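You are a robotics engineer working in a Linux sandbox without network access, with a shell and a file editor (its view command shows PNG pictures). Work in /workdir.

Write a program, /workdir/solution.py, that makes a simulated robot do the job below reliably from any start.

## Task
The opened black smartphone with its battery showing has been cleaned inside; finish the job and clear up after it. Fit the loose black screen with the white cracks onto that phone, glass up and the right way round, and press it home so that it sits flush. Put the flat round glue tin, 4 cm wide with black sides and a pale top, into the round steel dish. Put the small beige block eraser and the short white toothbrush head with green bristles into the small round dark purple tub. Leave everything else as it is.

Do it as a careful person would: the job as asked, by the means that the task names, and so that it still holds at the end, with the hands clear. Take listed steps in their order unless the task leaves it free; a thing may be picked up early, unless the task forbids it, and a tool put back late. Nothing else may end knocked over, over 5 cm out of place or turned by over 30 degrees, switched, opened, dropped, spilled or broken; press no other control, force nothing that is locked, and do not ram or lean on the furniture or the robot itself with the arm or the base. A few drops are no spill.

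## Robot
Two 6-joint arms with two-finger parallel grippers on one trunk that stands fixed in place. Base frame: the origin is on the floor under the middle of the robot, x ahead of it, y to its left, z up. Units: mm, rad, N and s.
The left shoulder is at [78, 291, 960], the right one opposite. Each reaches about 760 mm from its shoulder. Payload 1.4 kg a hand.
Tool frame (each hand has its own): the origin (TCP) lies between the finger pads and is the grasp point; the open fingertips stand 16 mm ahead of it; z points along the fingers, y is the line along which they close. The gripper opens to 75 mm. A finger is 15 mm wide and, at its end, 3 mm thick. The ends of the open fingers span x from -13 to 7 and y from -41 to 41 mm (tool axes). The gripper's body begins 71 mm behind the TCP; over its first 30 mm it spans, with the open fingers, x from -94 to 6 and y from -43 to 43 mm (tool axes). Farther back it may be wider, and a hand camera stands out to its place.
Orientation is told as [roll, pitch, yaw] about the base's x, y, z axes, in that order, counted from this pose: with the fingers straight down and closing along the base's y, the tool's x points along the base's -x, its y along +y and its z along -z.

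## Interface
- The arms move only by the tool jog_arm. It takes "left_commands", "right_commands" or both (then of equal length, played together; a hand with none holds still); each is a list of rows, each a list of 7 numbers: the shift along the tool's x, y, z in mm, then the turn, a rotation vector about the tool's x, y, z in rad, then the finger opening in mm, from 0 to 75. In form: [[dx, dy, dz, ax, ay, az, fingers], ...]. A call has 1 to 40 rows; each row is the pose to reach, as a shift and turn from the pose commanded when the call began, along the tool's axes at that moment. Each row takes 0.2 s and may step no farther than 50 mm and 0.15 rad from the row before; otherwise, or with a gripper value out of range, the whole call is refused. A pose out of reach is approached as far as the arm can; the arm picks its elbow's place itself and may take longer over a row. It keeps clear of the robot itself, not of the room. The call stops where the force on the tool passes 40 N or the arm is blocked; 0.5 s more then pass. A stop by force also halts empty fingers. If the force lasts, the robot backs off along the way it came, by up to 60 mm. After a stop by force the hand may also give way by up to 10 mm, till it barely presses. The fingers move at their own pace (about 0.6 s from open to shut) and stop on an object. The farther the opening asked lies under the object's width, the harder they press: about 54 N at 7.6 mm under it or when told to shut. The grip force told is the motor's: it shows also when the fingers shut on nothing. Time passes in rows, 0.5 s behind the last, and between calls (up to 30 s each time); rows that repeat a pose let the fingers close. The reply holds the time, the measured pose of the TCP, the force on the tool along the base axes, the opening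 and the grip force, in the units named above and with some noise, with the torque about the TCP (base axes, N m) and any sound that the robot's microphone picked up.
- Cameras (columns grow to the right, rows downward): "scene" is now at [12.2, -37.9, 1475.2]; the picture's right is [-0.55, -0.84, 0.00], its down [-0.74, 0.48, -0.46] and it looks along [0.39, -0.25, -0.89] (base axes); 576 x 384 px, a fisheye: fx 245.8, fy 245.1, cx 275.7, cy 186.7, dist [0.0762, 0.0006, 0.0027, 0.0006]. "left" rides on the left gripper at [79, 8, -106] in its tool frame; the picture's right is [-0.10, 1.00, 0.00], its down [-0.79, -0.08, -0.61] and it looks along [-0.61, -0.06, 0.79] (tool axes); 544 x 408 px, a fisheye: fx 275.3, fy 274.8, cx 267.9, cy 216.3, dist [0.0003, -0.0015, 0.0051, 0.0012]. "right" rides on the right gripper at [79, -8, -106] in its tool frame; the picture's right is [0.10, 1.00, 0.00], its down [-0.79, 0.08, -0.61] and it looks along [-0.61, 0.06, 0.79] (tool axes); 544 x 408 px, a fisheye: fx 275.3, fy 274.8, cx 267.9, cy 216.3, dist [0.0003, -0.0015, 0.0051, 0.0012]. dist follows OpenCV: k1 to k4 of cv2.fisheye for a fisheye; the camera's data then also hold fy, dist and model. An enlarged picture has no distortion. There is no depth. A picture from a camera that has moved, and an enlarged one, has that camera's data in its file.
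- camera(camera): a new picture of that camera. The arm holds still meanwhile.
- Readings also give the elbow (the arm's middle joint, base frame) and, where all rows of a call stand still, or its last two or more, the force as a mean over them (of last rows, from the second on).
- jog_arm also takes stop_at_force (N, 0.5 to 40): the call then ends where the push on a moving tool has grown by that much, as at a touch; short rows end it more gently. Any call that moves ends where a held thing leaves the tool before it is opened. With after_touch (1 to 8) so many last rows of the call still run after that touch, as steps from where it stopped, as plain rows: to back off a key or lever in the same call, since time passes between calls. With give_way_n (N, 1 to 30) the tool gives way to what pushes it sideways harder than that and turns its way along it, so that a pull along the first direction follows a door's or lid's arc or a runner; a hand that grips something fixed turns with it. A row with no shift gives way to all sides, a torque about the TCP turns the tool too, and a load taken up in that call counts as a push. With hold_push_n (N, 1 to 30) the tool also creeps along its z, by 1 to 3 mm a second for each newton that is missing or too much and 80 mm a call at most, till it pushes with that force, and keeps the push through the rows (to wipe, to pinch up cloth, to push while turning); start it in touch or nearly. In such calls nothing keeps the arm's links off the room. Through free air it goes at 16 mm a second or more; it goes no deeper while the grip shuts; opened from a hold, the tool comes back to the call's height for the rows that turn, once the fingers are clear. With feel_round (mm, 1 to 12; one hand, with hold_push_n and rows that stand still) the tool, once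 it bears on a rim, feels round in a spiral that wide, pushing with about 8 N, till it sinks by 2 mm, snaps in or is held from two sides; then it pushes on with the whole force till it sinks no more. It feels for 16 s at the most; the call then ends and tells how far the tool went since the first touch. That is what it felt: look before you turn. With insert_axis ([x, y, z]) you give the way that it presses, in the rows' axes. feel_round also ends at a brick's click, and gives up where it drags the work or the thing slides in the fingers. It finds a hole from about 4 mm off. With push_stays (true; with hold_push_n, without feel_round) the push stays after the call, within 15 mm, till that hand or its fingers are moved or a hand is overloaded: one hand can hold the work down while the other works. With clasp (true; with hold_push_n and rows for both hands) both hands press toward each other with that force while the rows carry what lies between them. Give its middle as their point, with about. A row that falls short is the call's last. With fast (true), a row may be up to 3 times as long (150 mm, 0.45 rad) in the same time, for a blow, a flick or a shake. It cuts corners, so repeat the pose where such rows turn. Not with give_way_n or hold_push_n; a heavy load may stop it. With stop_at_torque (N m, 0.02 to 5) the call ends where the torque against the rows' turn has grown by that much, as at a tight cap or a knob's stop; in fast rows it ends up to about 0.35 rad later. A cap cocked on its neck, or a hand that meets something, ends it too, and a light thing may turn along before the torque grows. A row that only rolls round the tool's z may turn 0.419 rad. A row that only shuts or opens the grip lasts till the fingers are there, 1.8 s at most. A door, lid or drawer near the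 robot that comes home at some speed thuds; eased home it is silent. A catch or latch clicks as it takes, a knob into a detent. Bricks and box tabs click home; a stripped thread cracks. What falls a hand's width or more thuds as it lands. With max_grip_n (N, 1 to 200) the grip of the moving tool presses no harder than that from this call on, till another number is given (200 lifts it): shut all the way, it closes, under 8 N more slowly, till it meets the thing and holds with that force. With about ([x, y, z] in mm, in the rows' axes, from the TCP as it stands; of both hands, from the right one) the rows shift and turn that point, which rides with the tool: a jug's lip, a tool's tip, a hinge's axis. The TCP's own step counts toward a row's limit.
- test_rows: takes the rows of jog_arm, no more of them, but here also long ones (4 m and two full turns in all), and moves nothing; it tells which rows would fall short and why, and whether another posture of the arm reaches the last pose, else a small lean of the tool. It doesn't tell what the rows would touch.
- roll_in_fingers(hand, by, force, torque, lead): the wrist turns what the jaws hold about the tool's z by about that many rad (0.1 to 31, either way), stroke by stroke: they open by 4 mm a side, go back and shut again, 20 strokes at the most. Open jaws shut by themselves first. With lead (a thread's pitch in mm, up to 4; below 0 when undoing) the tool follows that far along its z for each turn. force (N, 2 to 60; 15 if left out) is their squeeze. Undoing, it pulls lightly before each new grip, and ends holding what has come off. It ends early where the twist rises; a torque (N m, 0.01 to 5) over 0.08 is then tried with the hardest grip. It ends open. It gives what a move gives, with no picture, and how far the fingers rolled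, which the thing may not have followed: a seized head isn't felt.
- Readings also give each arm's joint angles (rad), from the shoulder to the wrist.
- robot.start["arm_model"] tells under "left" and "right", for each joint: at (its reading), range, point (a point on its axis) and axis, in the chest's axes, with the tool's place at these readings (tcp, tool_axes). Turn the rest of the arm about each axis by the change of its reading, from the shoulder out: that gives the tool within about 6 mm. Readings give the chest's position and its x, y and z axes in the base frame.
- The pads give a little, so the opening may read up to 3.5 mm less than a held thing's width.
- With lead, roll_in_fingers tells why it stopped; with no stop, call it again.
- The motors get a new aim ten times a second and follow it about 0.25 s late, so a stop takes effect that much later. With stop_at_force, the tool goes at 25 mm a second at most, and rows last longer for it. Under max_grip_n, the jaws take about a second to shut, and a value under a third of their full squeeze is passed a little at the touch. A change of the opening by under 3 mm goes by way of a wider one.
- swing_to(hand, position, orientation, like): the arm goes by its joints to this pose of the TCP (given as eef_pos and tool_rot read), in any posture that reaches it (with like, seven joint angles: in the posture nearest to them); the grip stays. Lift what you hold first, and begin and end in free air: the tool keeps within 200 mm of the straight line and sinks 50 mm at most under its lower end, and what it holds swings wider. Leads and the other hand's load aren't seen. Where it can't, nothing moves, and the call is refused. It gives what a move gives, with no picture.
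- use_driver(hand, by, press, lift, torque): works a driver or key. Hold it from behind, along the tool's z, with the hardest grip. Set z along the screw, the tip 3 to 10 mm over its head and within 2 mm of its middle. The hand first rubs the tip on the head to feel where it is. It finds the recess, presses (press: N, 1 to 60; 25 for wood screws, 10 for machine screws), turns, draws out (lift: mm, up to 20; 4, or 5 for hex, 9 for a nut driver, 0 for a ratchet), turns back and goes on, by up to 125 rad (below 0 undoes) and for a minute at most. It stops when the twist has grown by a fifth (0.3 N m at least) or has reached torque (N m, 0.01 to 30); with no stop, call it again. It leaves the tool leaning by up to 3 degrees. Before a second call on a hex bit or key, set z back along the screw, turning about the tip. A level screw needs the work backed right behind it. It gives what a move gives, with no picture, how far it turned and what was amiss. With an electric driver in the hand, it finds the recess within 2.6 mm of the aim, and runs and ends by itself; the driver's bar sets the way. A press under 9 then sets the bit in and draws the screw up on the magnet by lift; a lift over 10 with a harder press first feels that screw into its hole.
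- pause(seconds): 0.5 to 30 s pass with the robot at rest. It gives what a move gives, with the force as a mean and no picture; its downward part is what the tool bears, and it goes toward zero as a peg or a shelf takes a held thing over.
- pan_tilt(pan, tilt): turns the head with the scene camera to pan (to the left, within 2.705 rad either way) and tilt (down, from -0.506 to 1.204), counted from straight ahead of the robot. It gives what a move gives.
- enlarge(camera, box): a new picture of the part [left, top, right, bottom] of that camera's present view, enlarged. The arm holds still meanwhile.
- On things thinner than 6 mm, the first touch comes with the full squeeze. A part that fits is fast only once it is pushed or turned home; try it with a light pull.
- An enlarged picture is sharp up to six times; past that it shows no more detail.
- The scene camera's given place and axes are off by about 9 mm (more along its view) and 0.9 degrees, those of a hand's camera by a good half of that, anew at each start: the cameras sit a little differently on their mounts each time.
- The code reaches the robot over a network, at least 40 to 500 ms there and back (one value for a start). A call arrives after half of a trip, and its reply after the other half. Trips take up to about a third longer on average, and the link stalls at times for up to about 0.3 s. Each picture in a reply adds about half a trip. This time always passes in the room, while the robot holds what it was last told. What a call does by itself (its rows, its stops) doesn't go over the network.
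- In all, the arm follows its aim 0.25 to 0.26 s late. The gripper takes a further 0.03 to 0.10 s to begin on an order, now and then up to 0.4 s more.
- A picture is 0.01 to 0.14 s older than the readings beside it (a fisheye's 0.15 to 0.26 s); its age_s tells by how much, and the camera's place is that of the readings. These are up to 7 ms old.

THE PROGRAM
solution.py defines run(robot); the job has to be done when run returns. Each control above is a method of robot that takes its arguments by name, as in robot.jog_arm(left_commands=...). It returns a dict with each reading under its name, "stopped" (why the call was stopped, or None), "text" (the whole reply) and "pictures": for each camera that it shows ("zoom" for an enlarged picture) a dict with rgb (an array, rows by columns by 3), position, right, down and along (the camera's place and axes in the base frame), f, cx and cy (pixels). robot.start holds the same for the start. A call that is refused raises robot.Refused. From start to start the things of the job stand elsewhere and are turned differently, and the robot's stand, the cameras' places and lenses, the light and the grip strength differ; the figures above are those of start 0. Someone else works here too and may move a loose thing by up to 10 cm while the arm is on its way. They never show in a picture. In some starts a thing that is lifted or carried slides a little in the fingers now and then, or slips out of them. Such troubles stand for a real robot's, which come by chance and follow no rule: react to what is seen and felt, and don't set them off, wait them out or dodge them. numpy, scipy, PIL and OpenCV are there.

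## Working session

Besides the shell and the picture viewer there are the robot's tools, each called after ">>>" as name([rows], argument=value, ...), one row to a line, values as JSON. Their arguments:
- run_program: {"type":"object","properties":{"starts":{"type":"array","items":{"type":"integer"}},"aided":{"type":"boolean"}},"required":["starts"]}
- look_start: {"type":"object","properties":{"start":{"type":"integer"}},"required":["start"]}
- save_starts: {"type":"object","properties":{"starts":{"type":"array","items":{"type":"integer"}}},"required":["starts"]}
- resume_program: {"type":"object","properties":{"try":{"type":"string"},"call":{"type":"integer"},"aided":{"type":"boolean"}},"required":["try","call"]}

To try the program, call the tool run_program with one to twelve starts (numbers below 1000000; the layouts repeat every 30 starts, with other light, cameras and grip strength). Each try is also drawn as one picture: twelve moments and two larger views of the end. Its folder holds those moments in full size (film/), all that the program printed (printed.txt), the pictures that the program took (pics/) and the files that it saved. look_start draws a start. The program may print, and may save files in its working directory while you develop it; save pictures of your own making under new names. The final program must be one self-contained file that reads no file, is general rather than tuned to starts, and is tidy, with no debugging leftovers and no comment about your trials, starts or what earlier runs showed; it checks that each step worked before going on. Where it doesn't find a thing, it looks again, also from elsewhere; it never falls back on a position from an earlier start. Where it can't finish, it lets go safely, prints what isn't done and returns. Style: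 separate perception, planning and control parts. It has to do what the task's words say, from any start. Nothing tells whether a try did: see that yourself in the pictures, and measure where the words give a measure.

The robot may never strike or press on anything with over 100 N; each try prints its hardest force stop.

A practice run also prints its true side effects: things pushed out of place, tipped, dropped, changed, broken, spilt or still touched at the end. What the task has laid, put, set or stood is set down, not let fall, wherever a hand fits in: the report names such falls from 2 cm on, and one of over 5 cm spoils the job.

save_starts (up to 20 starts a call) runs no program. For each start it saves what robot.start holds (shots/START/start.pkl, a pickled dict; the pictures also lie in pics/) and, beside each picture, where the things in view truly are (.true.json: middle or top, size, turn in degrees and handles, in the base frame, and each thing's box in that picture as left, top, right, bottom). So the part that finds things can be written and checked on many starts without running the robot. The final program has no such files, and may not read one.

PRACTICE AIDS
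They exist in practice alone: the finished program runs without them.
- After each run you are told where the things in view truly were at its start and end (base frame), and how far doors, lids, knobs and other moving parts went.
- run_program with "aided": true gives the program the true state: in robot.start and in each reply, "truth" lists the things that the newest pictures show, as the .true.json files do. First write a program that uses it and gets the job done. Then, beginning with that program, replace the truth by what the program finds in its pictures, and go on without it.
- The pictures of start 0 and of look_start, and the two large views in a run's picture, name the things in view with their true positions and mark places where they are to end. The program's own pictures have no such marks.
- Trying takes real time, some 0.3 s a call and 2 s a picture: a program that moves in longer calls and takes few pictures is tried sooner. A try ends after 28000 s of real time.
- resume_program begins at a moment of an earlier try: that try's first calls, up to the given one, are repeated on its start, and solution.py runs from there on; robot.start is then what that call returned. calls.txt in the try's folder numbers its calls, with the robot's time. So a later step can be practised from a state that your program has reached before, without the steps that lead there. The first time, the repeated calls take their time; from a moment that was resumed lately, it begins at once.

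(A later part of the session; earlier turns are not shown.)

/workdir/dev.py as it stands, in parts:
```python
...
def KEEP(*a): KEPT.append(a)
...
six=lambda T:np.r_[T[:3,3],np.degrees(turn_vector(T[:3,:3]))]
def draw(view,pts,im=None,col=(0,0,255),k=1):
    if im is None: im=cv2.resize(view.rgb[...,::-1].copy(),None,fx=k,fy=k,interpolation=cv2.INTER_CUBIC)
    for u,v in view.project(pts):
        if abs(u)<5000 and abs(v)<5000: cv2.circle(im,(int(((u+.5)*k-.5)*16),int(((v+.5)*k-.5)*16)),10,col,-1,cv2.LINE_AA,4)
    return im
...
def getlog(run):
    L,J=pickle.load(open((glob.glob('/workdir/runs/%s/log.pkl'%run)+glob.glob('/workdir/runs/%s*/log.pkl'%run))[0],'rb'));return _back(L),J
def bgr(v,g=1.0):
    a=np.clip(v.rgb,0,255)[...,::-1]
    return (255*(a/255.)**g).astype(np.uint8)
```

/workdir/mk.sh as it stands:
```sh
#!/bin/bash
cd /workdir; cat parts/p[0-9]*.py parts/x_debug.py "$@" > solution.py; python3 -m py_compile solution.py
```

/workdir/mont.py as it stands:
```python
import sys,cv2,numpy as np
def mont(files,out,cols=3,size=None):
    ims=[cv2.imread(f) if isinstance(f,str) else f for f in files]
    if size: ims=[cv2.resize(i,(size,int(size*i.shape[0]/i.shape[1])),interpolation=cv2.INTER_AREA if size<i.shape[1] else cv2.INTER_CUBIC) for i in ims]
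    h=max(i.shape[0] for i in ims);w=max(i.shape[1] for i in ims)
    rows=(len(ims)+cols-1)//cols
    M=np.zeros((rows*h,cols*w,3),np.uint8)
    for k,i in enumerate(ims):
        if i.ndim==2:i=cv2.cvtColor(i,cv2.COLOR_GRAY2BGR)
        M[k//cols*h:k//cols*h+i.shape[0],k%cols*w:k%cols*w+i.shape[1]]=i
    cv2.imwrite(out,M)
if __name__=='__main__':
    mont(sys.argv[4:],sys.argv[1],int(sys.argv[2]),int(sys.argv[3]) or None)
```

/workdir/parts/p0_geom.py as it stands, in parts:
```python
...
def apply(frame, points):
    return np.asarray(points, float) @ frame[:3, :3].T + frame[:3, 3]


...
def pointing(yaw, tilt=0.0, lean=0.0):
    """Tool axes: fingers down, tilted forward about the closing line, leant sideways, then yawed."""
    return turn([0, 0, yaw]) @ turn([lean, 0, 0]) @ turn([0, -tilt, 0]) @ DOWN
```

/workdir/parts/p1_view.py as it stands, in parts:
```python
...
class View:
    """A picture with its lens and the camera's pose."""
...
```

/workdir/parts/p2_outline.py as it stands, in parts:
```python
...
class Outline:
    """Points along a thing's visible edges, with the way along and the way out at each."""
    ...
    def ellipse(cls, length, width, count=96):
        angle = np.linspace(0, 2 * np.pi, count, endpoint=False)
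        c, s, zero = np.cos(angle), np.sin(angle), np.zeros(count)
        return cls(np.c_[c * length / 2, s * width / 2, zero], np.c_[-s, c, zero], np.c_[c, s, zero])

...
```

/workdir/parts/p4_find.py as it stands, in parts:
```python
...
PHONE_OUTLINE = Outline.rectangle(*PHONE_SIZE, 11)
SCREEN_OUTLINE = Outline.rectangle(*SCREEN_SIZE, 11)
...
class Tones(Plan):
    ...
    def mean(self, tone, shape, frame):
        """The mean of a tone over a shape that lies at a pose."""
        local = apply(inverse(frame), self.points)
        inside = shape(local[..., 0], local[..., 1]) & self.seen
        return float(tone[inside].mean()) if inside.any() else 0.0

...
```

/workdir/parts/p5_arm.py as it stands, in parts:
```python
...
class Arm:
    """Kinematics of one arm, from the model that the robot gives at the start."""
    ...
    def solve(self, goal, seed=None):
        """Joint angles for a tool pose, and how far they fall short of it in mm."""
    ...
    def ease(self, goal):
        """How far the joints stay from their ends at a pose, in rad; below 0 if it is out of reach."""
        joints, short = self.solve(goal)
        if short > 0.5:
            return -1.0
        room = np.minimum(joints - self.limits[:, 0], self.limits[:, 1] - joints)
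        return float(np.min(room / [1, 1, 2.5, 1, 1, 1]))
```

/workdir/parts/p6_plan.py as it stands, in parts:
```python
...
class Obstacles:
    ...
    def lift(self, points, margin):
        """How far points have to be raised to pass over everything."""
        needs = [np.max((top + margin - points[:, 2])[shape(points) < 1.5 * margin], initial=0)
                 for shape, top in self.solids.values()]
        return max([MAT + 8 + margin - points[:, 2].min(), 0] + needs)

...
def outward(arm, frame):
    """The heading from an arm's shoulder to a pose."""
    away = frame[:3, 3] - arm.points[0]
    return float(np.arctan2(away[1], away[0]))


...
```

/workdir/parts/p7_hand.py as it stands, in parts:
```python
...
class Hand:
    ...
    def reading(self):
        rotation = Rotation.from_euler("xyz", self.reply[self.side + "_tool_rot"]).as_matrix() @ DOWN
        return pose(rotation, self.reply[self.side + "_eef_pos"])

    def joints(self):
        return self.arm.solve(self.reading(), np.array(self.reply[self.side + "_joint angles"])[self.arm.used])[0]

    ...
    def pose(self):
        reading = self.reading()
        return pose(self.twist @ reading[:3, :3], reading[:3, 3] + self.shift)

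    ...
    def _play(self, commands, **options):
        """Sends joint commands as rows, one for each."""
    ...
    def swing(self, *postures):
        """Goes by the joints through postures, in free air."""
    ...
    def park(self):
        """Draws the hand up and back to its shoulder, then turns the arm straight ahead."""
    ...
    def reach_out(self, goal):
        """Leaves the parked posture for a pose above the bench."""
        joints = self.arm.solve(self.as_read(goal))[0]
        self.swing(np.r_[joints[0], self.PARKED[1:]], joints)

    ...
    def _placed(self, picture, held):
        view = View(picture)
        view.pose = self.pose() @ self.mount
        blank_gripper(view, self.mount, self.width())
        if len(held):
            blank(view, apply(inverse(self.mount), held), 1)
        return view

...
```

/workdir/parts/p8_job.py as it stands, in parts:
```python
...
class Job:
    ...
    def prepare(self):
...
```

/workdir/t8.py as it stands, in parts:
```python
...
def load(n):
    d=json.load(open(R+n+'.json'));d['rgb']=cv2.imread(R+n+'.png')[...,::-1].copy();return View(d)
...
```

```bash
cd /workdir && cat > a.py <<'E'
from dev import *
ims=[]
for s in (9,11,28):
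    L,J=getlog('023_start%d'%s)
    ab=[k for k in L if k[0]=='above'];ld=[k for k in L if k[0]=='laid']
    row=[]
    for k in ab[:2]:
        _,v,hp,held,phone=k
        im=draw(v,apply(phone,PHONE_OUTLINE.points[::2]),None,(0,255,0),2)
        im=draw(v,apply(hp@held,SCREEN_OUTLINE.points[::2]),im,(0,0,255),2)
        row.append(im[40:560,320:780])
    _,w,z,hp,phone=ld[0]
    im=draw(z,apply(phone,PHONE_OUTLINE.points[::2]),bgr(z,.6),(0,255,0),1)
    row.append(cv2.resize(im,(520,520)))
    ims.append(np.hstack(row))
cv2.imwrite('v/m.png',np.vstack(ims))
E
python3 a.py
```

```text
(no output)
```

View /workdir/v/m.png

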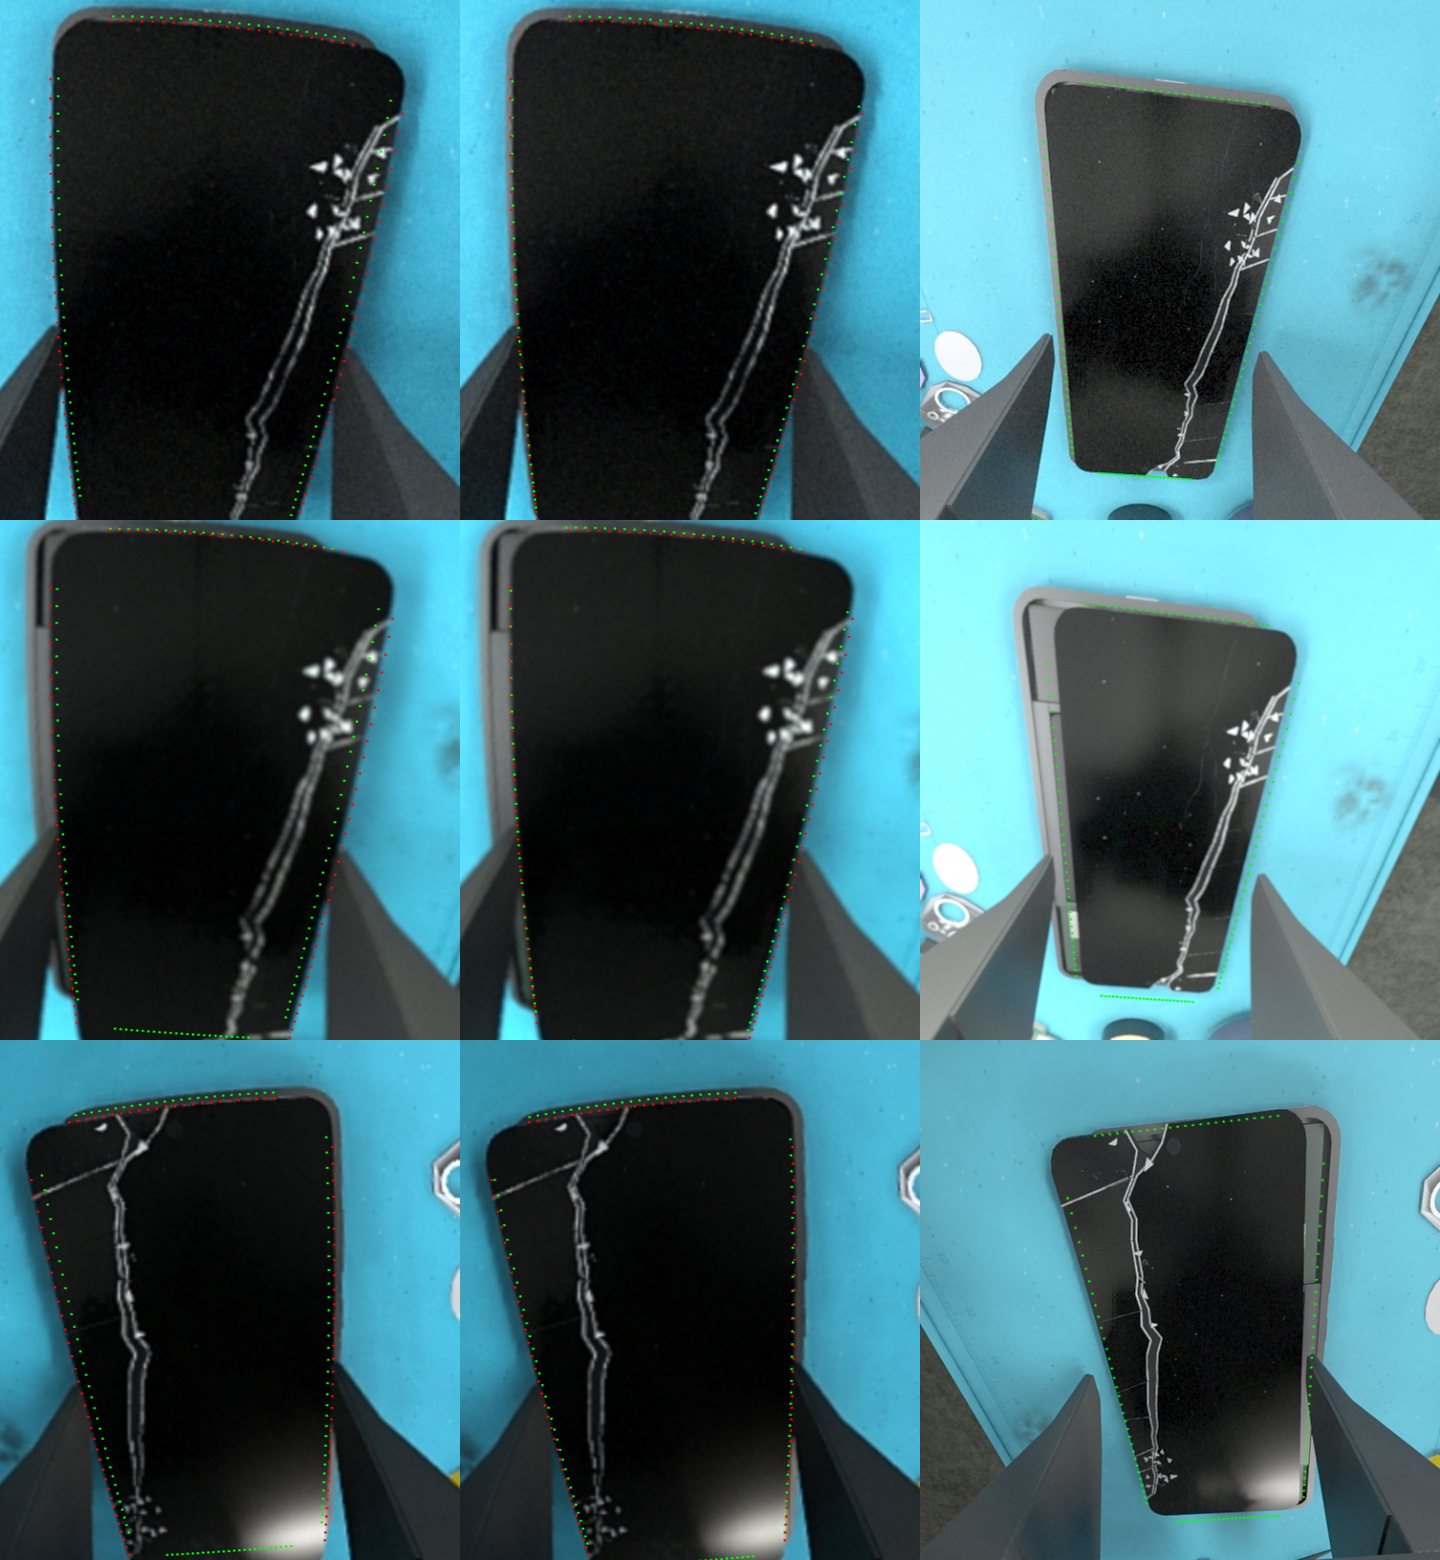

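```bash
cd /workdir && for s in 11 28; do grep -E "^calib|^see" runs/023_start$s/say.txt | cut -c1-110; done; for s in 2 6 9 10 11 12 13 14; do echo "== $s"; awk '/PLAN tin/{p=1} p{print}' runs/023_start$s/say.txt | grep -vE "^SURVEY|^  scores|^holds|^sighted|^!!|^let go|^at grip" | sed -e 's/np.float64//' -e 's/shift.*//' -e 's/(tub|dish)=.*//' -e 's/ tub=.*//' -e 's/ dish=.*//' -e 's/stopped in row//' -e 's/; the comm.*//'| cut -c1-110 | grep -B5 -E "HALT"; done
```

```text
calib 0.9070422535211268 [  77.2    9.9 -112.1]
calib 0.8933717579250721 [  74.    -2.3 -102.3]
see 0.67 [-0.5 -1.9 -3.3  0.8  0.2  0.3] at [387.8 -32.5 763.7   0.6   0.7  88.6]
see 0.74 [ 2.   0.4  1.9  0.8  0.2 -0.2] at [387.5 -30.6 765.6   1.1   1.5  88.4]
see 0.72 [-0.2  0.1  0.1  0.2  0.2  0.1] at [387.4 -30.8 765.8   1.1   1.8  88.5]
see 0.68 [-0.5 -0.6 -0.4 -0.   0.2 -0.2] at [388.  -31.3 765.3   1.    1.9  88.3]
see 0.67 [-0.6 -1.8 -3.3  0.7  0.2  0.3] at [374.5 -24.6 763.1   0.5   0.6  89.1]
see 0.71 [-0.4 -1.4  1.7  0.6  0.  -0.3] at [375.9 -25.1 764.8   1.    1.2  88.7]
see 0.73 [ 0.7  0.9 -0.8  0.1  0.   0. ] at [375.1 -24.4 764.1   1.    1.3  88.8]
see 0.71 [ 1.3  0.2 -1.  -0.2 -0.   0.2] at [373.4 -25.8 777.8   0.8   1.9  89. ]
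see 0.96 [-0.5  5.6  4.9 -1.1 -0.8  0.7] at [449.3 -28.6 774.5  -0.2  -1.5  87.3]
calib 0.9138888888888889 [  83.8    8.3 -114.6]
calib 0.914364640883978 [  85.1   -8.  -115.4]
see 0.66 [-0.5  0.9 -0.8 -0.9  0.2 -0. ] at [327.1  17.6 764.5  -0.6   0.9 -91.3]
see 0.69 [ 1.1  1.2  2.  -0.2 -0.   0. ] at [328.3  16.5 766.5  -0.7   1.  -91.2]
see 0.61 [-0.5  0.9 -0.8  0.1 -0.4  0.1] at [329.2  16.9 765.8  -0.9   0.6 -91.1]
see 0.69 [ 0.2  0.2 -1.3  0.2 -0.1 -0.1] at [326.6  19.7 780.   -0.8   1.2 -91.2]
see 1.0 [-0.6  0.7 -1.9 -0.2 -0.2 -0.2] at [402.8  14.4 768.   -0.2   0.  -93.3]
== 2
sight eraser n 123 d [-1.9  0.5  3.1] mis 0.8 
sight eraser n 119 d [-2.3  0.4  3.7] mis 0.9 
width 25.9 eraser=([534, -56, 773], -87, 5, [767, 779])
carried [338.7  89.5 812. ] eraser=([346, 81, 811], -61, 4, [806, 817])
sight tub n 25 d [  2.8 -20.1  -9. ] mis 17.7 
HALTED the tub has moved
== 6
sight eraser n 129 d [-2.3  0.4  3.1] mis 0.2 
sight eraser n 99 d [-3.1  0.5  4.1] mis 0.3 
width 26.4 eraser=([583, -56, 773], -89, 6, [767, 779])
carried [387.7  74.4 808.1] eraser=([395, 79, 812], -65, 16, [804, 820])
sight tub n 25 d [ 1.4 -9.3 -9. ] mis 9.0 
HALTED the tub has moved
== 9
carried [332.2  90.7 806.8] eraser=([338, 89, 806], -73, 5, [801, 812])
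sight tub n 40 d [-1.4  0.1  1.5] mis 0.7 
lowered [-1.1  0.  -1.2] [331.1  92.  780.9] low 776.3805717687368 eraser=([333, 95, 780], -72, 6, [774, 786])
PLAN brush ('left', 0, 0.5)
sight brush n 82 d [-60.7 -23.   12. ] mis 104.3 
HALTED the brush has moved
PLAN brush ('left', 0, 0.6)
sight brush n 66 d [ 1.5 -0.3  0.1] mis 0.7 
sight brush n 9 d [-2.7 -0.9  5.9] mis 0.6 
width 0.7 brush=([415, 64, 769], -17, 0, [763, 776])
HALTED the fingers missed the brush
--
sight brush n 84 d [ 2.3 -0.7  0.9] mis 1.2 
sight brush n 16 d [ 2.   0.5 -3.7] mis 0.4 
width 8.8 brush=([415, 62, 770], -19, 1, [763, 776])
carried [325.5  95.4 826.6] brush=([331, 98, 839], -62, 30, [818, 861])
sight tub n 9 d [-5.6  4.  -9. ] mis 8.0 
HALTED the tub has moved
== 10
PLAN tin ('right', (0.72), 0.5)
sight tin n 108 d [-0.7 -0.   1.2] mis 0.1 
sight tin n 80 d [ 18.3 -20.4   6.4] mis 37.2 
HALTED the tin has moved
PLAN tin ('right', (0.86), 0.6)
sight tin n 110 d [-0.4  0.   0.9] mis 0.2 
sight tin n 84 d [-0.3 -0.1  1.2] mis 0.6 
width 40.8 tin=([491, 28, 769], -90, 0, [763, 774])
carried [639.  -19.5 825.2] tin=([640, -20, 824], -113, 7, [815, 833])
HALTED the dish is not where it was
PLAN tin ('right', (0.84), 0.7)
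sight tin n 113 d [-0.5  0.   1.3] mis 0.4 
sight tin n 96 d [-0.5 -0.1  1.2] mis 0.4 
width 40.7 tin=([494, 23, 769], -90, 1, [763, 775])
carried [641.7 -23.  821.2] tin=([642, -21, 821], -112, 1, [815, 827])
HALTED the dish is not where it was
== 11
PLAN tin ('left', (0.76), 0.35)
sight tin n 122 d [ 0.2 -0.  -0.2] mis 0.1 
sight tin n 105 d [ -1.7 -25.8  -9. ] mis 35.0 
HALTED the tin has moved
PLAN tin ('right', (1.76), 0.7)
HALTED the tin is not where it was
PLAN tin ('right', (1.76), 0.78)
sight tin n 33 d [ 4.6  0.8 -7.1] mis 0.5 
sight tin n 28 d [ 4.9  0.5 -8.4] mis 0.4 
width 40.7 tin=([460, 66, 769], -91, 0, [763, 774])
carried [654.1  41.9 825.1] tin=([654, 34, 823], -160, 9, [813, 833])
HALTED the dish is not where it was
== 12
PLAN tin ('right', (0.77), 0.5)
sight tin n 117 d [-0.2  0.  -0.1] mis 0.3 
sight tin n 72 d [-0.8 -0.1  1.1] mis 0.2 
width 40.7 tin=([466, 94, 769], -90, 0, [763, 774])
HALTED  10 (right hand): the held thing left the tool
--
width 40.7 tin=([491, 79, 769], -91, 0, [763, 774])
carried [645.7  27.7 828.1] tin=([645, 28, 827], -102, 17, [813, 841])
sight dish n 30 d [-1.3  1.5 -0.2] mis 1.4 
lowered [-3.  -0.3 -1.8] [647.1  31.4 799.3] low 787.8025072165756 tin=([647, 29, 797], -103, 16, [784, 811])
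PLAN eraser ('right', (0.44), 0.5)
HALTED the eraser is not where it was
PLAN eraser ('right', (0.44), 0.6)
HALTED the eraser is not where it was
PLAN eraser ('right', (0.44), 0.7)
HALTED the eraser is not where it was
== 13
PLAN tin ('right', (1.49), 0.7)
sight tin n 56 d [ 0.5 -0.2 -1.3] mis 0.5 
sight tin n 35 d [ 4.4  0.2 -7.8] mis 0.6 
width 41.0 tin=([461, 32, 769], 8, 0, [763, 774])
carried [651.4 -16.1 824.3] tin=([638, -16, 837], -51, 9, [827, 847])
HALTED the dish is not where it was
PLAN tin ('right', (0.68), 0.5)
sight tin n 101 d [ 1.2 -0.1 -1.7] mis 0.3 
sight tin n 43 d [ 4.1  0.1 -6.4] mis 0.4 
width 40.8 tin=([464, 28, 769], 8, 0, [763, 774])
carried [639.  -26.1 807.5] tin=([667, -10, 907], -8, 32, [887, 927])
HALTED the dish is not where it was
PLAN tin ('right', (0.46), 0.6)
sight tin n 100 d [ 0.7  0.3 -1.7] mis 0.5 
sight tin n 33 d [ 3.4  0.8 -6.6] mis 0.9 
width 40.8 tin=([465, 28, 769], 9, 0, [763, 774])
HALTED out of reach
== 14
PLAN tin ('left', (-0.65), 0.35)
sight tin n 87 d [ 1.9  0.5 -2.6] mis 0.3 
sight tin n 76 d [ 0.2  0.1 -0.5] mis 0.2 
width 41.0 tin=([464, 93, 768], -90, 0, [763, 774])
HALTED  10 (left hand): the held thing left the tool
```

```bash
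cd /workdir && cat > a.py <<'E'
from dev import *
ims=[]
for s,name,idx in ((2,'tub',0),(6,'tub',0),(9,'tub',1),(10,'dish',0),(11,'dish',0),(13,'dish',0),(13,'dish',1),(12,'eraser',0),(3,'tub',0)):
    L,J=getlog('023_start%d'%s)
    k=[k for k in L if k[0]=='sight' and k[1]==name][idx]
    _,name,view,hp,mapped,seen,held,mount=k
    r={'tub':66,'dish':149,'eraser':24}[name]
    im=bgr(view,.8);im[view.usable==0]//=2
    im=draw(view,apply(mapped,Outline.ellipse(r,r,48).points),im)
    if seen is not None: im=draw(view,apply(seen,Outline.ellipse(r,r,48).points),im,(0,255,0))
    cv2.putText(im,'%d %s'%(s,name),(5,20),0,.7,(0,255,255),2)
    ims.append(im[:340,40:500])
cv2.imwrite('v/m.png',np.vstack([np.hstack(ims[i:i+3]) for i in range(0,9,3)]))
E
python3 a.py
```

```text
(no output)
```

View /workdir/v/m.png

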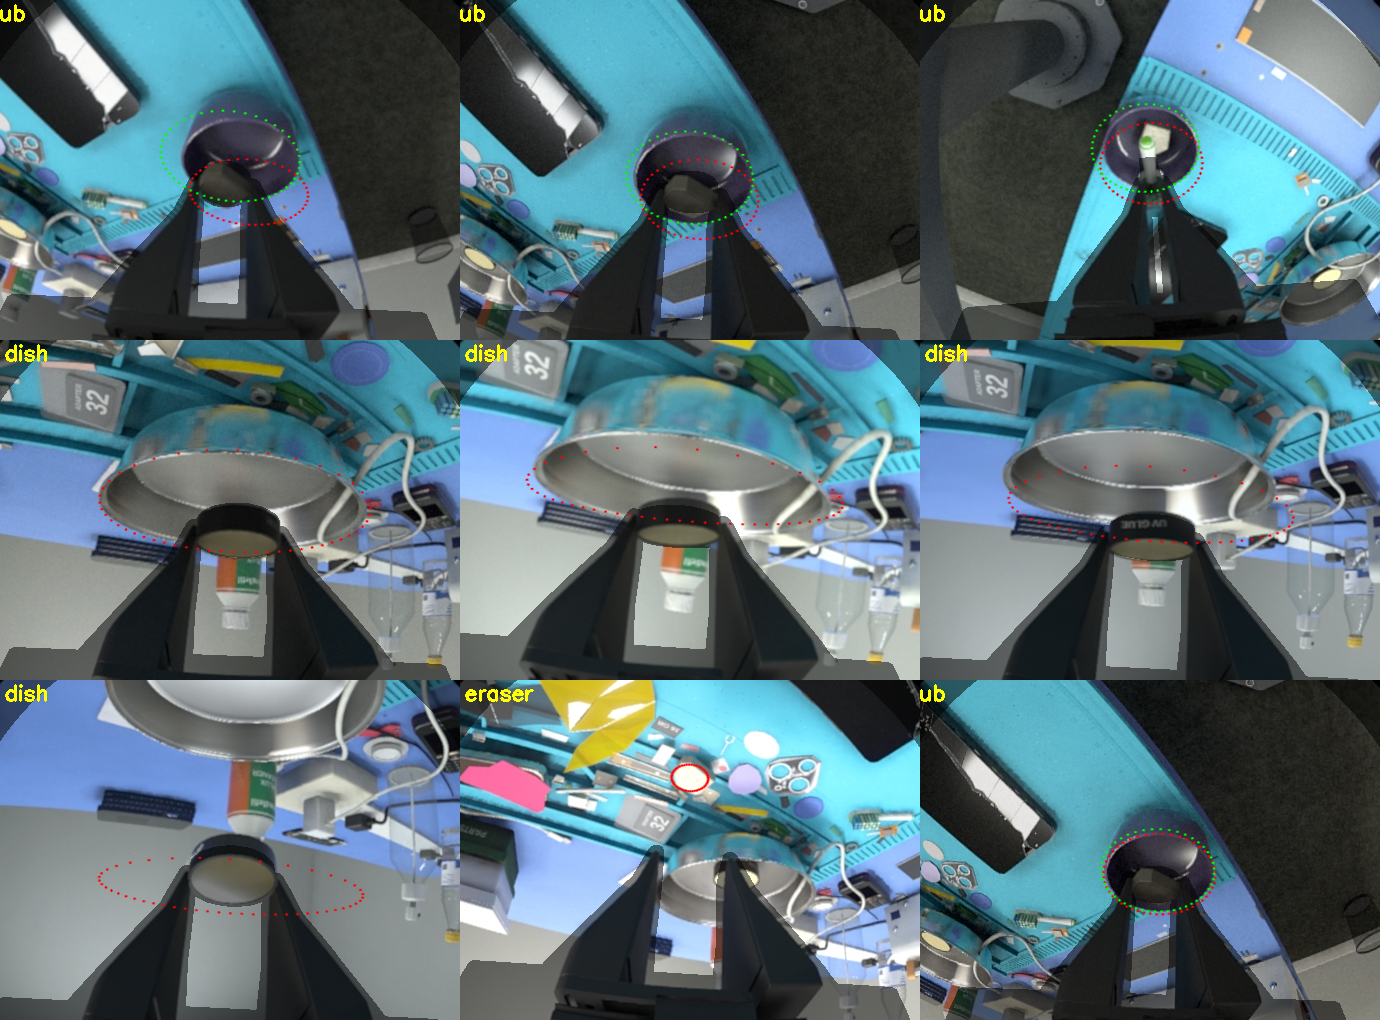

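```bash
cd /workdir && ls runs/023_start13/pics | head -8; cat runs/023_start13/pics/$(ls runs/023_start13/pics | grep json | sed -n 5p); echo; grep -n "PLAN tin" -A9 runs/023_start13/say.txt | sed -n 11,21p | cut -c1-170; sed -n '/jog_arm/p' runs/023_start13/calls.txt | sed -n 50,52p | cut -c1-200
```

```text
000_left.json
000_left.png
000_right.json
000_right.png
000_scene.json
000_scene.png
005_zoom.json
005_zoom.png
{"position": [170.2, 308.2, 1200.6], "right": [0.0668, 0.9952, 0.0718], "down": [0.1536, -0.0814, 0.9848], "along": [0.9859, -0.0547, -0.1582], "f": 516.1, "cx": 266.3, "cy": 186.9, "age_s": 0.226}
32-sight tin n 101 d [ 1.2 -0.1 -1.7] mis 0.3 shift [-3.2  6.3  4.2]
33-sight tin n 43 d [ 4.1  0.1 -6.4] mis 0.4 shift [-2.3  4.9 -1.4]
34-at grip [-0.6  0.8 -0.3] toe [471.6  28.9 759.7] tin=([462, 30, 768], 7, 0, [763, 774])
35-width 40.8 tin=([464, 28, 769], 8, 0, [763, 774])
36-carried [639.  -26.1 807.5] tin=([667, -10, 907], -8, 32, [887, 927])
37-HALTED the dish is not where it was
38-SURVEY screen [465 -98 778  88] tin [473  22 774   0] eraser [ 595 -110  772    0] brush [528  42 766 -42] tub [394  42 797   0] dish [665 -17 812   0]
39-  scores slab screen 0.87/1.00 tin 0.91 eraser 0.76 brush 0.91 tub 0.60 dish 0.44
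40:PLAN tin ('right', np.float64(0.46), 0.6)
41-sight tin n 100 d [ 0.7  0.3 -1.7] mis 0.5 shift [-2.1  3.2  5.9]
42-sight tin n 33 d [ 3.4  0.8 -6.6] mis 0.9 shift [-0.8  1.2 -0.3]
86 142.5 s jog_arm
87 144.6 s jog_arm
88 145.8 s jog_arm
```

```bash
cd /workdir && cat > a.py <<'E'
from dev import *
L,J=getlog('023_start13')
for i,j in enumerate(J):
    side,cmd,q,sag,f,qr,rd,fw,tq=j
    if rd[0,3]>600 and rd[2,3]>800 and side=='right' or (i+1<len(J) and J[i+1][6][0,3]>600 and side=='right'): print(i,'cmd',cmd,'q',q,'read',qr,rd[:3,3],fw[:3,3],f)
start=pickle.load(open('shots/13/start.pkl','rb'));A=Arm(start,'right');print(A.limits.T)
E
python3 a.py | cut -c1-260; grep -n "!!" runs/023_start13/say.txt | cut -c1-200
```

```text
55 cmd [ 0.563  0.95   1.297  0.535  1.047 -0.831] q [ 0.564  0.951  1.294  0.534  1.046 -0.83 ] read [ 0.564  0.951  1.293  0.536  1.045 -0.831] [469.4  24.  778.1] [468.577  22.982 777.377] [-1.4, 0.1, -0.1]
56 cmd [ 0.444  1.174  0.713  0.501  1.582 -0.043] q [ 0.447  1.164  0.721  0.504  1.571 -0.05 ] read [ 0.447  1.164  0.721  0.506  1.571 -0.049] [643.6 -22.5 840.8] [646.049 -25.286 837.692] [-2.5, -1.3, 1.5]
67 cmd [ 0.665  0.985  1.185  0.597  1.57  -0.045] q [ 0.666  0.985  1.184  0.603  1.572 -0.045] read [ 0.667  0.984  1.183  0.604  1.573 -0.044] [472.   20.9 778. ] [472.862  21.511 777.737] [-0.9, -1.4, -0.8]
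68 cmd [ 0.438  1.351  0.277  0.826  1.589 -0.052] q [ 0.441  1.377  0.308  0.832  1.588 -0.054] read [ 0.442  1.379  0.302  0.836  1.587 -0.054] [635.6 -33.8 822.3] [645.472 -31.394 850.121] [4.2, 2.6, -2.2]
[[-2.583 -1.536  0.035 -1.536  0.035 -2.059]
 [ 3.019  2.059  3.054  1.536  3.107  2.059]]
18:!! 103.9 None ['heard: snap']
```

```bash
cd /workdir && cat > a.py <<'E'
from dev import *
import json,os
L,J=getlog('023_start13')
k=[k for k in L if k[0]=='sight' and k[1]=='dish'][1]
for f in sorted(glob.glob('runs/023_start13/pics/*_right.png')):
    im=cv2.imread(f)[...,::-1]
    if im.shape==k[2].rgb.shape and np.abs(im.astype(int)-k[2].rgb).mean()<1: print(f,open(f[:-3]+'json').read()[:200]); n=int(os.path.basename(f)[:3])
print(six(k[2].pose), J[68][6]@k[7])
print(os.popen('sed -n %d,%dp runs/023_start13/calls.txt'%(n-5,n+3)).read())
E
python3 a.py | cut -c1-260; ls runs/023_start13/film
```

```text
runs/023_start13/pics/141_right.png {"position": [524.6, -98.5, 860.2], "right": [-0.5258, 0.8447, -0.1008], "down": [0.2018, 0.239, 0.9498], "along": [0.8263, 0.479, -0.2961], "f": 275.3, "cx": 267.9, "cy": 216.3, "fy": 274.8, "dist": 
[524.936 -90.38  839.017  54.646 100.035  80.416] [[ -0.522   0.202   0.829 531.298]
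 [  0.846   0.245   0.473 -95.697]
 [ -0.108   0.948  -0.299 856.187]
 [  0.      0.      0.      1.   ]]
136 261.1 s jog_arm
137 262.9 s jog_arm
138 265.2 s jog_arm
139 267.0 s jog_arm
140 269.6 s jog_arm
141 277.7 s jog_arm
142 277.8 s enlarge
143 277.9 s enlarge
144 278.1 s enlarge

00_0s.png
01_22s.png
02_51s.png
03_70s.png
04_89s.png
05_107s.png
06_147s.png
07_177s.png
08_217s.png
09_263s.png
10_331s.png
11_380s.png
```

```bash
cd /workdir && sed -n 118,141p runs/023_start13/calls.txt | tr '\n' ';'; ls runs/023_start13/pics | grep png | sed -n '60,110p' | tr '\n' ' '; python3 - <<'E'
import sys; sys.path.insert(0,'/workdir')
from dev import *
L,J=getlog('023_start13')
for i in range(66,73):
    side,cmd,q,sag,f,qr,rd,fw,tq=J[i]
    print(i,'cmd',cmd,'read',qr,rd[:3,3],f,tq)
E
```

```text
118 217.1 s jog_arm;119 221.1 s jog_arm;120 222.7 s jog_arm;121 225.4 s jog_arm;122 233.6 s jog_arm;123 233.7 s enlarge;124 233.9 s enlarge;125 234.1 s enlarge;126 234.3 s enlarge;127 234.4 s enlarge;128 234.6 s enlarge;129 249.5 s jog_arm;130 249.6 s camera;131 253.2 s jog_arm;132 253.3 s camera;133 256.1 s jog_arm;134 258.1 s jog_arm;135 258.2 s camera;136 261.1 s jog_arm;137 262.9 s jog_arm;138 265.2 s jog_arm;139 267.0 s jog_arm;140 269.6 s jog_arm;141 277.7 s jog_arm;171_zoom.png 172_zoom.png 173_zoom.png 174_zoom.png 175_zoom.png 176_zoom.png 179_right.png 181_right.png 188_right.png 192_right.png 195_right.png 201_zoom.png 202_zoom.png 203_zoom.png 204_zoom.png 205_zoom.png 206_zoom.png 208_left.png 211_left.png 214_left.png 217_left.png 220_left.png 225_zoom.png 226_zoom.png 227_zoom.png 228_zoom.png 229_zoom.png 230_zoom.png 66 cmd [ 0.665  0.985  1.185  0.597  1.57  -0.045] read [ 0.668  0.984  1.185  0.599  1.576 -0.044] [471.9  22.4 778. ] [2.4, 1.0, 0.2] [-0.02, 0.03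, -0.02]
67 cmd [ 0.665  0.985  1.185  0.597  1.57  -0.045] read [ 0.667  0.984  1.183  0.604  1.573 -0.044] [472.   20.9 778. ] [-0.9, -1.4, -0.8] [-0.05, -0.08, -0.03]
68 cmd [ 0.438  1.351  0.277  0.826  1.589 -0.052] read [ 0.442  1.379  0.302  0.836  1.587 -0.054] [635.6 -33.8 822.3] [4.2, 2.6, -2.2] [-0.06, 0.12, 0.06]
69 cmd [ 0.667  0.934  1.151  0.667  1.566 -0.043] read [ 0.658  0.883  1.15   0.628  1.58  -0.051] [490.5  29.  838.8] [-7.3, -6.9, 4.5] [-0.11, -0.03, 0.0]
70 cmd [ 0.669  0.993  1.18   0.607  1.563 -0.041] read [ 0.667  0.976  1.183  0.609  1.571 -0.044] [472.   21.6 782.5] [-2.7, -2.2, 2.1] [-0.05, 0.04, 0.02]
71 cmd [ 0.669  0.993  1.18   0.607  1.563 -0.041] read [ 0.667  0.983  1.183  0.606  1.567 -0.044] [471.5  22.  779.2] [-2.8, -2.0, 1.2] [-0.03, -0.04, 0.03]
72 cmd [ 0.666  0.882  1.036  0.835  1.562 -0.046] read [ 0.665  0.901  1.044  0.833  1.566 -0.045] [471.4  21.1 850.3] [0.6, -0.8, -2.4] [0.06, -0.09, 0.04]
```

View /workdir/runs/023_start13/film/09_263s.png

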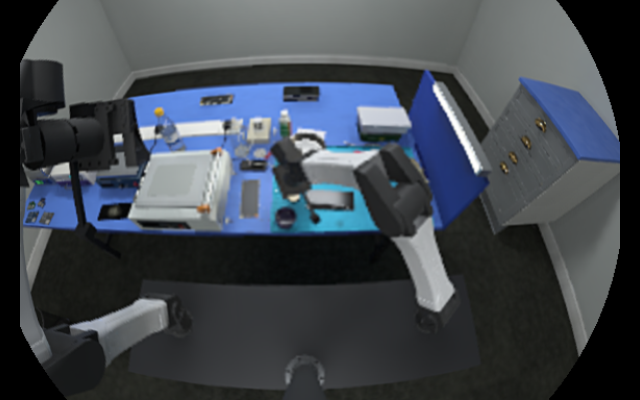

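```bash
cd /workdir
cat > parts/e8.py <<'E'

def _run(robot):
    job=Job(robot);job.prepare()
    S=job.survey;c=S.things['phone'][:3,3]
    rng=np.random.default_rng(1)
    for side,hand in job.hands.items():
        first=True;n=0
        while n<16:
            p=c+[rng.uniform(-60,200),rng.uniform(-120,140),rng.uniform(85,120)]
            f=pose(None,p);tilt=rng.uniform(0,.8)
            g=pose(pointing(outward(hand.arm,f)+rng.uniform(-.7,.7),tilt),p)
            q,short=hand.arm.solve(g)
            if short>1 or q[2]<0.55 or hand.arm.ease(g)<0.1: continue
            n+=1
            if first: hand.reach_out(g);first=False
            else: hand.swing(q)
            hand._play([hand.command]*2)
            pic=robot.camera(camera=side)['pictures'][side]
            KEEP('cal',side,hand._placed(pic,()),View(pic).pose,hand.reading(),hand.joints(),hand.mount,hand.command)
        hand.park()
E
./mk.sh parts/e8.py
```

```text
(no output)
```

>>> run_program(starts=[11,13,2], aided=true)

```text
start 11: the program ran to its end; ended at 257 s after 118 calls; force stops 0; side effects: none; picture: runs/024_start11/film.png
truly, at the start (base frame, mm): cracked phone middle [459.0, -44.0, 766.0], turned -93.0 degrees; UV glue tin middle [465.0, 95.0, 768.0], turned -90.0 degrees; screw dish top [658.0, 35.0, 784.0], turned -90.0 degrees; rubber eraser middle [581.0, -55.0, 773.0], turned -90.0 degrees; screw tub middle [387.0, 94.0, 781.0], turned -91.0 degrees; toothbrush head middle [523.0, 94.0, 769.0], turned -43.0 degrees; cracked screen middle [383.0, -40.0, 765.0], turned -92.0 degrees; steel spatula middle [408.0, -204.0, 765.0], turned 54.0 degrees; phone battery middle [458.0, -54.0, 766.0], turned -93.0 degrees; black tweezers arm middle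 [446.0, -199.0, 767.0], turned to 3.0 degrees (shut 3.0, open 0.0); black tweezers middle [453.0, -195.0, 764.0], turned 29.0 degrees; tape wad middle [391.0, 292.0, 761.0], turned -90.0 degrees; glue syringe middle [499.0, -189.0, 766.0], turned -150.0 degrees; backlight panel middle [476.0, 225.0, 761.0], turned -177.0 degrees; flux syringe plunger middle [437.0, -290.0, 766.0], slid to 0.0 (shut 0.0, open 19.0); charging port flex middle [534.0, 116.0, 766.0], turned -118.0 degrees
truly, at the end (base frame, mm): cracked phone middle [459.0, -44.0, 766.0], turned -93.0 degrees; UV glue tin middle [465.0, 95.0, 768.0], turned -90.0 degrees; screw dish top [658.0, 35.0, 784.0], turned -90.0 degrees; rubber eraser middle [581.0, -55.0, 773.0], turned -90.0 degrees; screw tub middle [387.0, 94.0, 781.0], turned -91.0 degrees; toothbrush head middle [523.0, 94.0, 769.0], turned -43.0 degrees; laminator lid middle [486.0, 452.0, 861.0], turned to -0.0 degrees (shut 0.0, open 100.0); data plug middle [391.0, -330.0, 768.0], turned 165.0 degrees; glue crumb middle [397.0, -269.0, 764.0], turned -90.0 degrees; abrasive pad middle [408.0, -363.0, 767.0], turned -91.0 degrees; flux syringe plunger middle [437.0, -290.0, 766.0], slid to 0.0 (shut 0.0, open 19.0); steel spatula middle [408.0, -204.0, 765.0], turned 54.0 degrees; steel tweezers arm middle [463.0, -308.0, 767.0], turned to 3.0 degrees (shut 3.0, open 0.0); steel tweezers middle [469.0, -306.0, 764.0], turned 16.0 degrees; flux syringe middle [474.0, -279.0, 766.0], turned -164.0 degrees; black tweezers arm middle [446.0, -199.0, 767.0], turned to 3.0 degrees (shut 3.0, open 0.0)
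truly, parts that move: black tweezers arm turns from 3 (shut) to 0 (open) degrees: 3 at the start, 3 to 3 on the way, 3 at the end; flux syringe plunger slides from 0 (shut) to 19 (open) mm: 0 at the start, 0 to 0 on the way, 0 at the end; laminator power switch turns from -12 (shut) to 12 (open) degrees: -12 at the start, -12 to -12 on the way, -12 at the end; laminator lid turns from 0 (shut) to 100 (open) degrees: -0 at the start, -0 to -0 on the way, -0 at the end; laminator start button slides from 0 (shut) to 2 (open) mm: -0 at the start, -0 to -0 on the way, -0 at the end; steel tweezers arm turns from 3 (shut) to 0 (open) degrees: 3 at the start, 3 to 3 on the way, 3 at the end; glue syringe plunger slides from 0 (shut) to 19 (open) mm: 0 at the start, 0 to 0 on the way, 0 at the end

start 13: the program ran to its end; ended at 214 s after 119 calls; force stops 0; side effects: none; picture: runs/024_start13/film.png
truly, at the start (base frame, mm): cracked phone middle [459.0, -94.0, 766.0], turned -93.0 degrees; UV glue tin middle [460.0, 32.0, 768.0], turned 8.0 degrees; screw dish top [658.0, -15.0, 784.0], turned -90.0 degrees; rubber eraser middle [581.0, -105.0, 773.0], turned -90.0 degrees; screw tub middle [390.0, 49.0, 780.0], turned -90.0 degrees; toothbrush head middle [523.0, 44.0, 769.0], turned -43.0 degrees; cracked screen middle [383.0, -90.0, 765.0], turned -92.0 degrees; tape wad middle [391.0, 242.0, 761.0], turned -90.0 degrees; phone battery middle [458.0, -104.0, 766.0], turned -93.0 degrees; steel spatula middle [408.0, -254.0, 765.0], turned 54.0 degrees; black tweezers arm middle [446.0, -249.0, 767.0], turned to 3.0 degrees (shut 3.0, open 0.0); backlight panel middle [476.0, 175.0, 761.0], turned -177.0 degrees; black tweezers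 middle [453.0, -245.0, 764.0], turned 29.0 degrees; laminator power switch middle [347.0, 375.0, 809.0], turned to -12.0 degrees (shut -12.0, open 12.0); glue syringe plunger middle [467.0, -258.0, 766.0], slid to 0.0 (shut 0.0, open 19.0); glue crumb middle [397.0, -319.0, 764.0], turned -90.0 degrees
truly, at the end (base frame, mm): cracked phone middle [459.0, -94.0, 766.0], turned -93.0 degrees; UV glue tin middle [460.0, 32.0, 768.0], turned 8.0 degrees; screw dish top [658.0, -15.0, 784.0], turned -90.0 degrees; rubber eraser middle [581.0, -105.0, 773.0], turned -90.0 degrees; screw tub middle [390.0, 49.0, 780.0], turned -90.0 degrees; toothbrush head middle [523.0, 44.0, 769.0], turned -43.0 degrees; laminator lid middle [486.0, 402.0, 861.0], turned to -0.0 degrees (shut 0.0, open 100.0); vacuum laminator middle [485.0, 402.0, 806.0], turned -90.0 degrees; glue crumb middle [397.0, -319.0, 764.0], turned -90.0 degrees; data plug middle [391.0, -381.0, 768.0], turned 165.0 degrees; tape wad middle [391.0, 242.0, 761.0], turned -90.0 degrees; steel spatula middle [408.0, -254.0, 765.0], turned 54.0 degrees; contact strip middle [394.0, 227.0, 760.0], turned -90.0 degrees
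truly, parts that move: black tweezers arm turns from 3 (shut) to 0 (open) degrees: 3 at the start, 3 to 3 on the way, 3 at the end; laminator power switch turns from -12 (shut) to 12 (open) degrees: -12 at the start, -12 to -12 on the way, -12 at the end; glue syringe plunger slides from 0 (shut) to 19 (open) mm: 0 at the start, 0 to 0 on the way, 0 at the end; laminator lid turns from 0 (shut) to 100 (open) degrees: -0 at the start, -0 to -0 on the way, -0 at the end; laminator start button slides from 0 (shut) to 2 (open) mm: -0 at the start, -0 to -0 on the way, -0 at the end

start 2: the program ran to its end; ended at 214 s after 118 calls; force stops 0; side effects: none; picture: runs/024_start2/film.png
truly, at the start (base frame, mm): cracked phone middle [409.0, -44.0, 766.0], turned -93.0 degrees; UV glue tin middle [415.0, 95.0, 768.0], turned -90.0 degrees; screw dish top [608.0, 35.0, 784.0], turned -90.0 degrees; rubber eraser middle [531.0, -55.0, 773.0], turned -90.0 degrees; screw tub middle [339.0, 86.0, 780.0], turned -176.0 degrees; toothbrush head middle [473.0, 94.0, 769.0], turned -43.0 degrees; tape wad middle [341.0, 292.0, 761.0], turned -90.0 degrees; backlight panel middle [426.0, 225.0, 761.0], turned -177.0 degrees; cracked screen middle [333.0, -40.0, 765.0], turned -92.0 degrees; charging port flex middle [484.0, 116.0, 766.0], turned -118.0 degrees; steel spatula middle [358.0, -204.0, 765.0], turned 54.0 degrees; phone battery middle [408.0, -54.0, 766.0], turned -93.0 degrees; laminator power switch middle [297.0, 425.0, 809.0], turned to -12.0 degrees (shut -12.0, open 12.0); black tweezers arm middle [396.0, -199.0, 767.0], turned to 3.0 degrees (shut 3.0, open 0.0); black tweezers middle [403.0, -195.0, 764.0], turned 29.0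 degrees; glue syringe plunger middle [417.0, -208.0, 766.0], slid to 0.0 (shut 0.0, open 19.0)
truly, at the end (base frame, mm): cracked phone middle [409.0, -44.0, 766.0], turned -93.0 degrees; UV glue tin middle [421.0, 66.0, 768.0], turned -90.0 degrees; screw dish top [608.0, 35.0, 784.0], turned -90.0 degrees; rubber eraser middle [531.0, -55.0, 773.0], turned -90.0 degrees; screw tub middle [339.0, 86.0, 780.0], turned -176.0 degrees; toothbrush head middle [473.0, 94.0, 769.0], turned -43.0 degrees; laminator lid middle [436.0, 452.0, 861.0], turned to -0.0 degrees (shut 0.0, open 100.0); data plug middle [341.0, -331.0, 768.0], turned 165.0 degrees; glue crumb middle [347.0, -269.0, 764.0], turned -90.0 degrees; abrasive pad middle [358.0, -363.0, 767.0], turned -91.0 degrees; flux syringe plunger middle [387.0, -290.0, 766.0], slid to 0.0 (shut 0.0, open 19.0); steel tweezers arm middle [413.0, -308.0, 767.0], turned to 3.0 degrees (shut 3.0, open 0.0); steel spatula middle [358.0, -204.0, 765.0], turned 54.0 degrees; flux syringe middle [424.0, -279.0, 766.0], turned -164.0 degrees; steel tweezers middle [419.0, -306.0, 764.0], turned 16.0 degrees; tape wad middle [341.0, 292.0, 761.0], turned -90.0 degrees
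truly, parts that move: laminator power switch turns from -12 (shut) to 12 (open) degrees: -12 at the start, -12 to -12 on the way, -12 at the end; black tweezers arm turns from 3 (shut) to 0 (open) degrees: 3 at the start, 3 to 3 on the way, 3 at the end; glue syringe plunger slides from 0 (shut) to 19 (open) mm: 0 at the start, 0 to 0 on the way, 0 at the end; flux syringe plunger slides from 0 (shut) to 19 (open) mm: 0 at the start, 0 to 0 on the way, 0 at the end; laminator lid turns from 0 (shut) to 100 (open) degrees: -0 at the start, -0 to -0 on the way, -0 at the end; laminator start button slides from 0 (shut) to 2 (open) mm: -0 at the start, -0 to -0 on the way, -0 at the end; steel tweezers arm turns from 3 (shut) to 0 (open) degrees: 3 at the start, 3 to 3 on the way, 3 at the end
```

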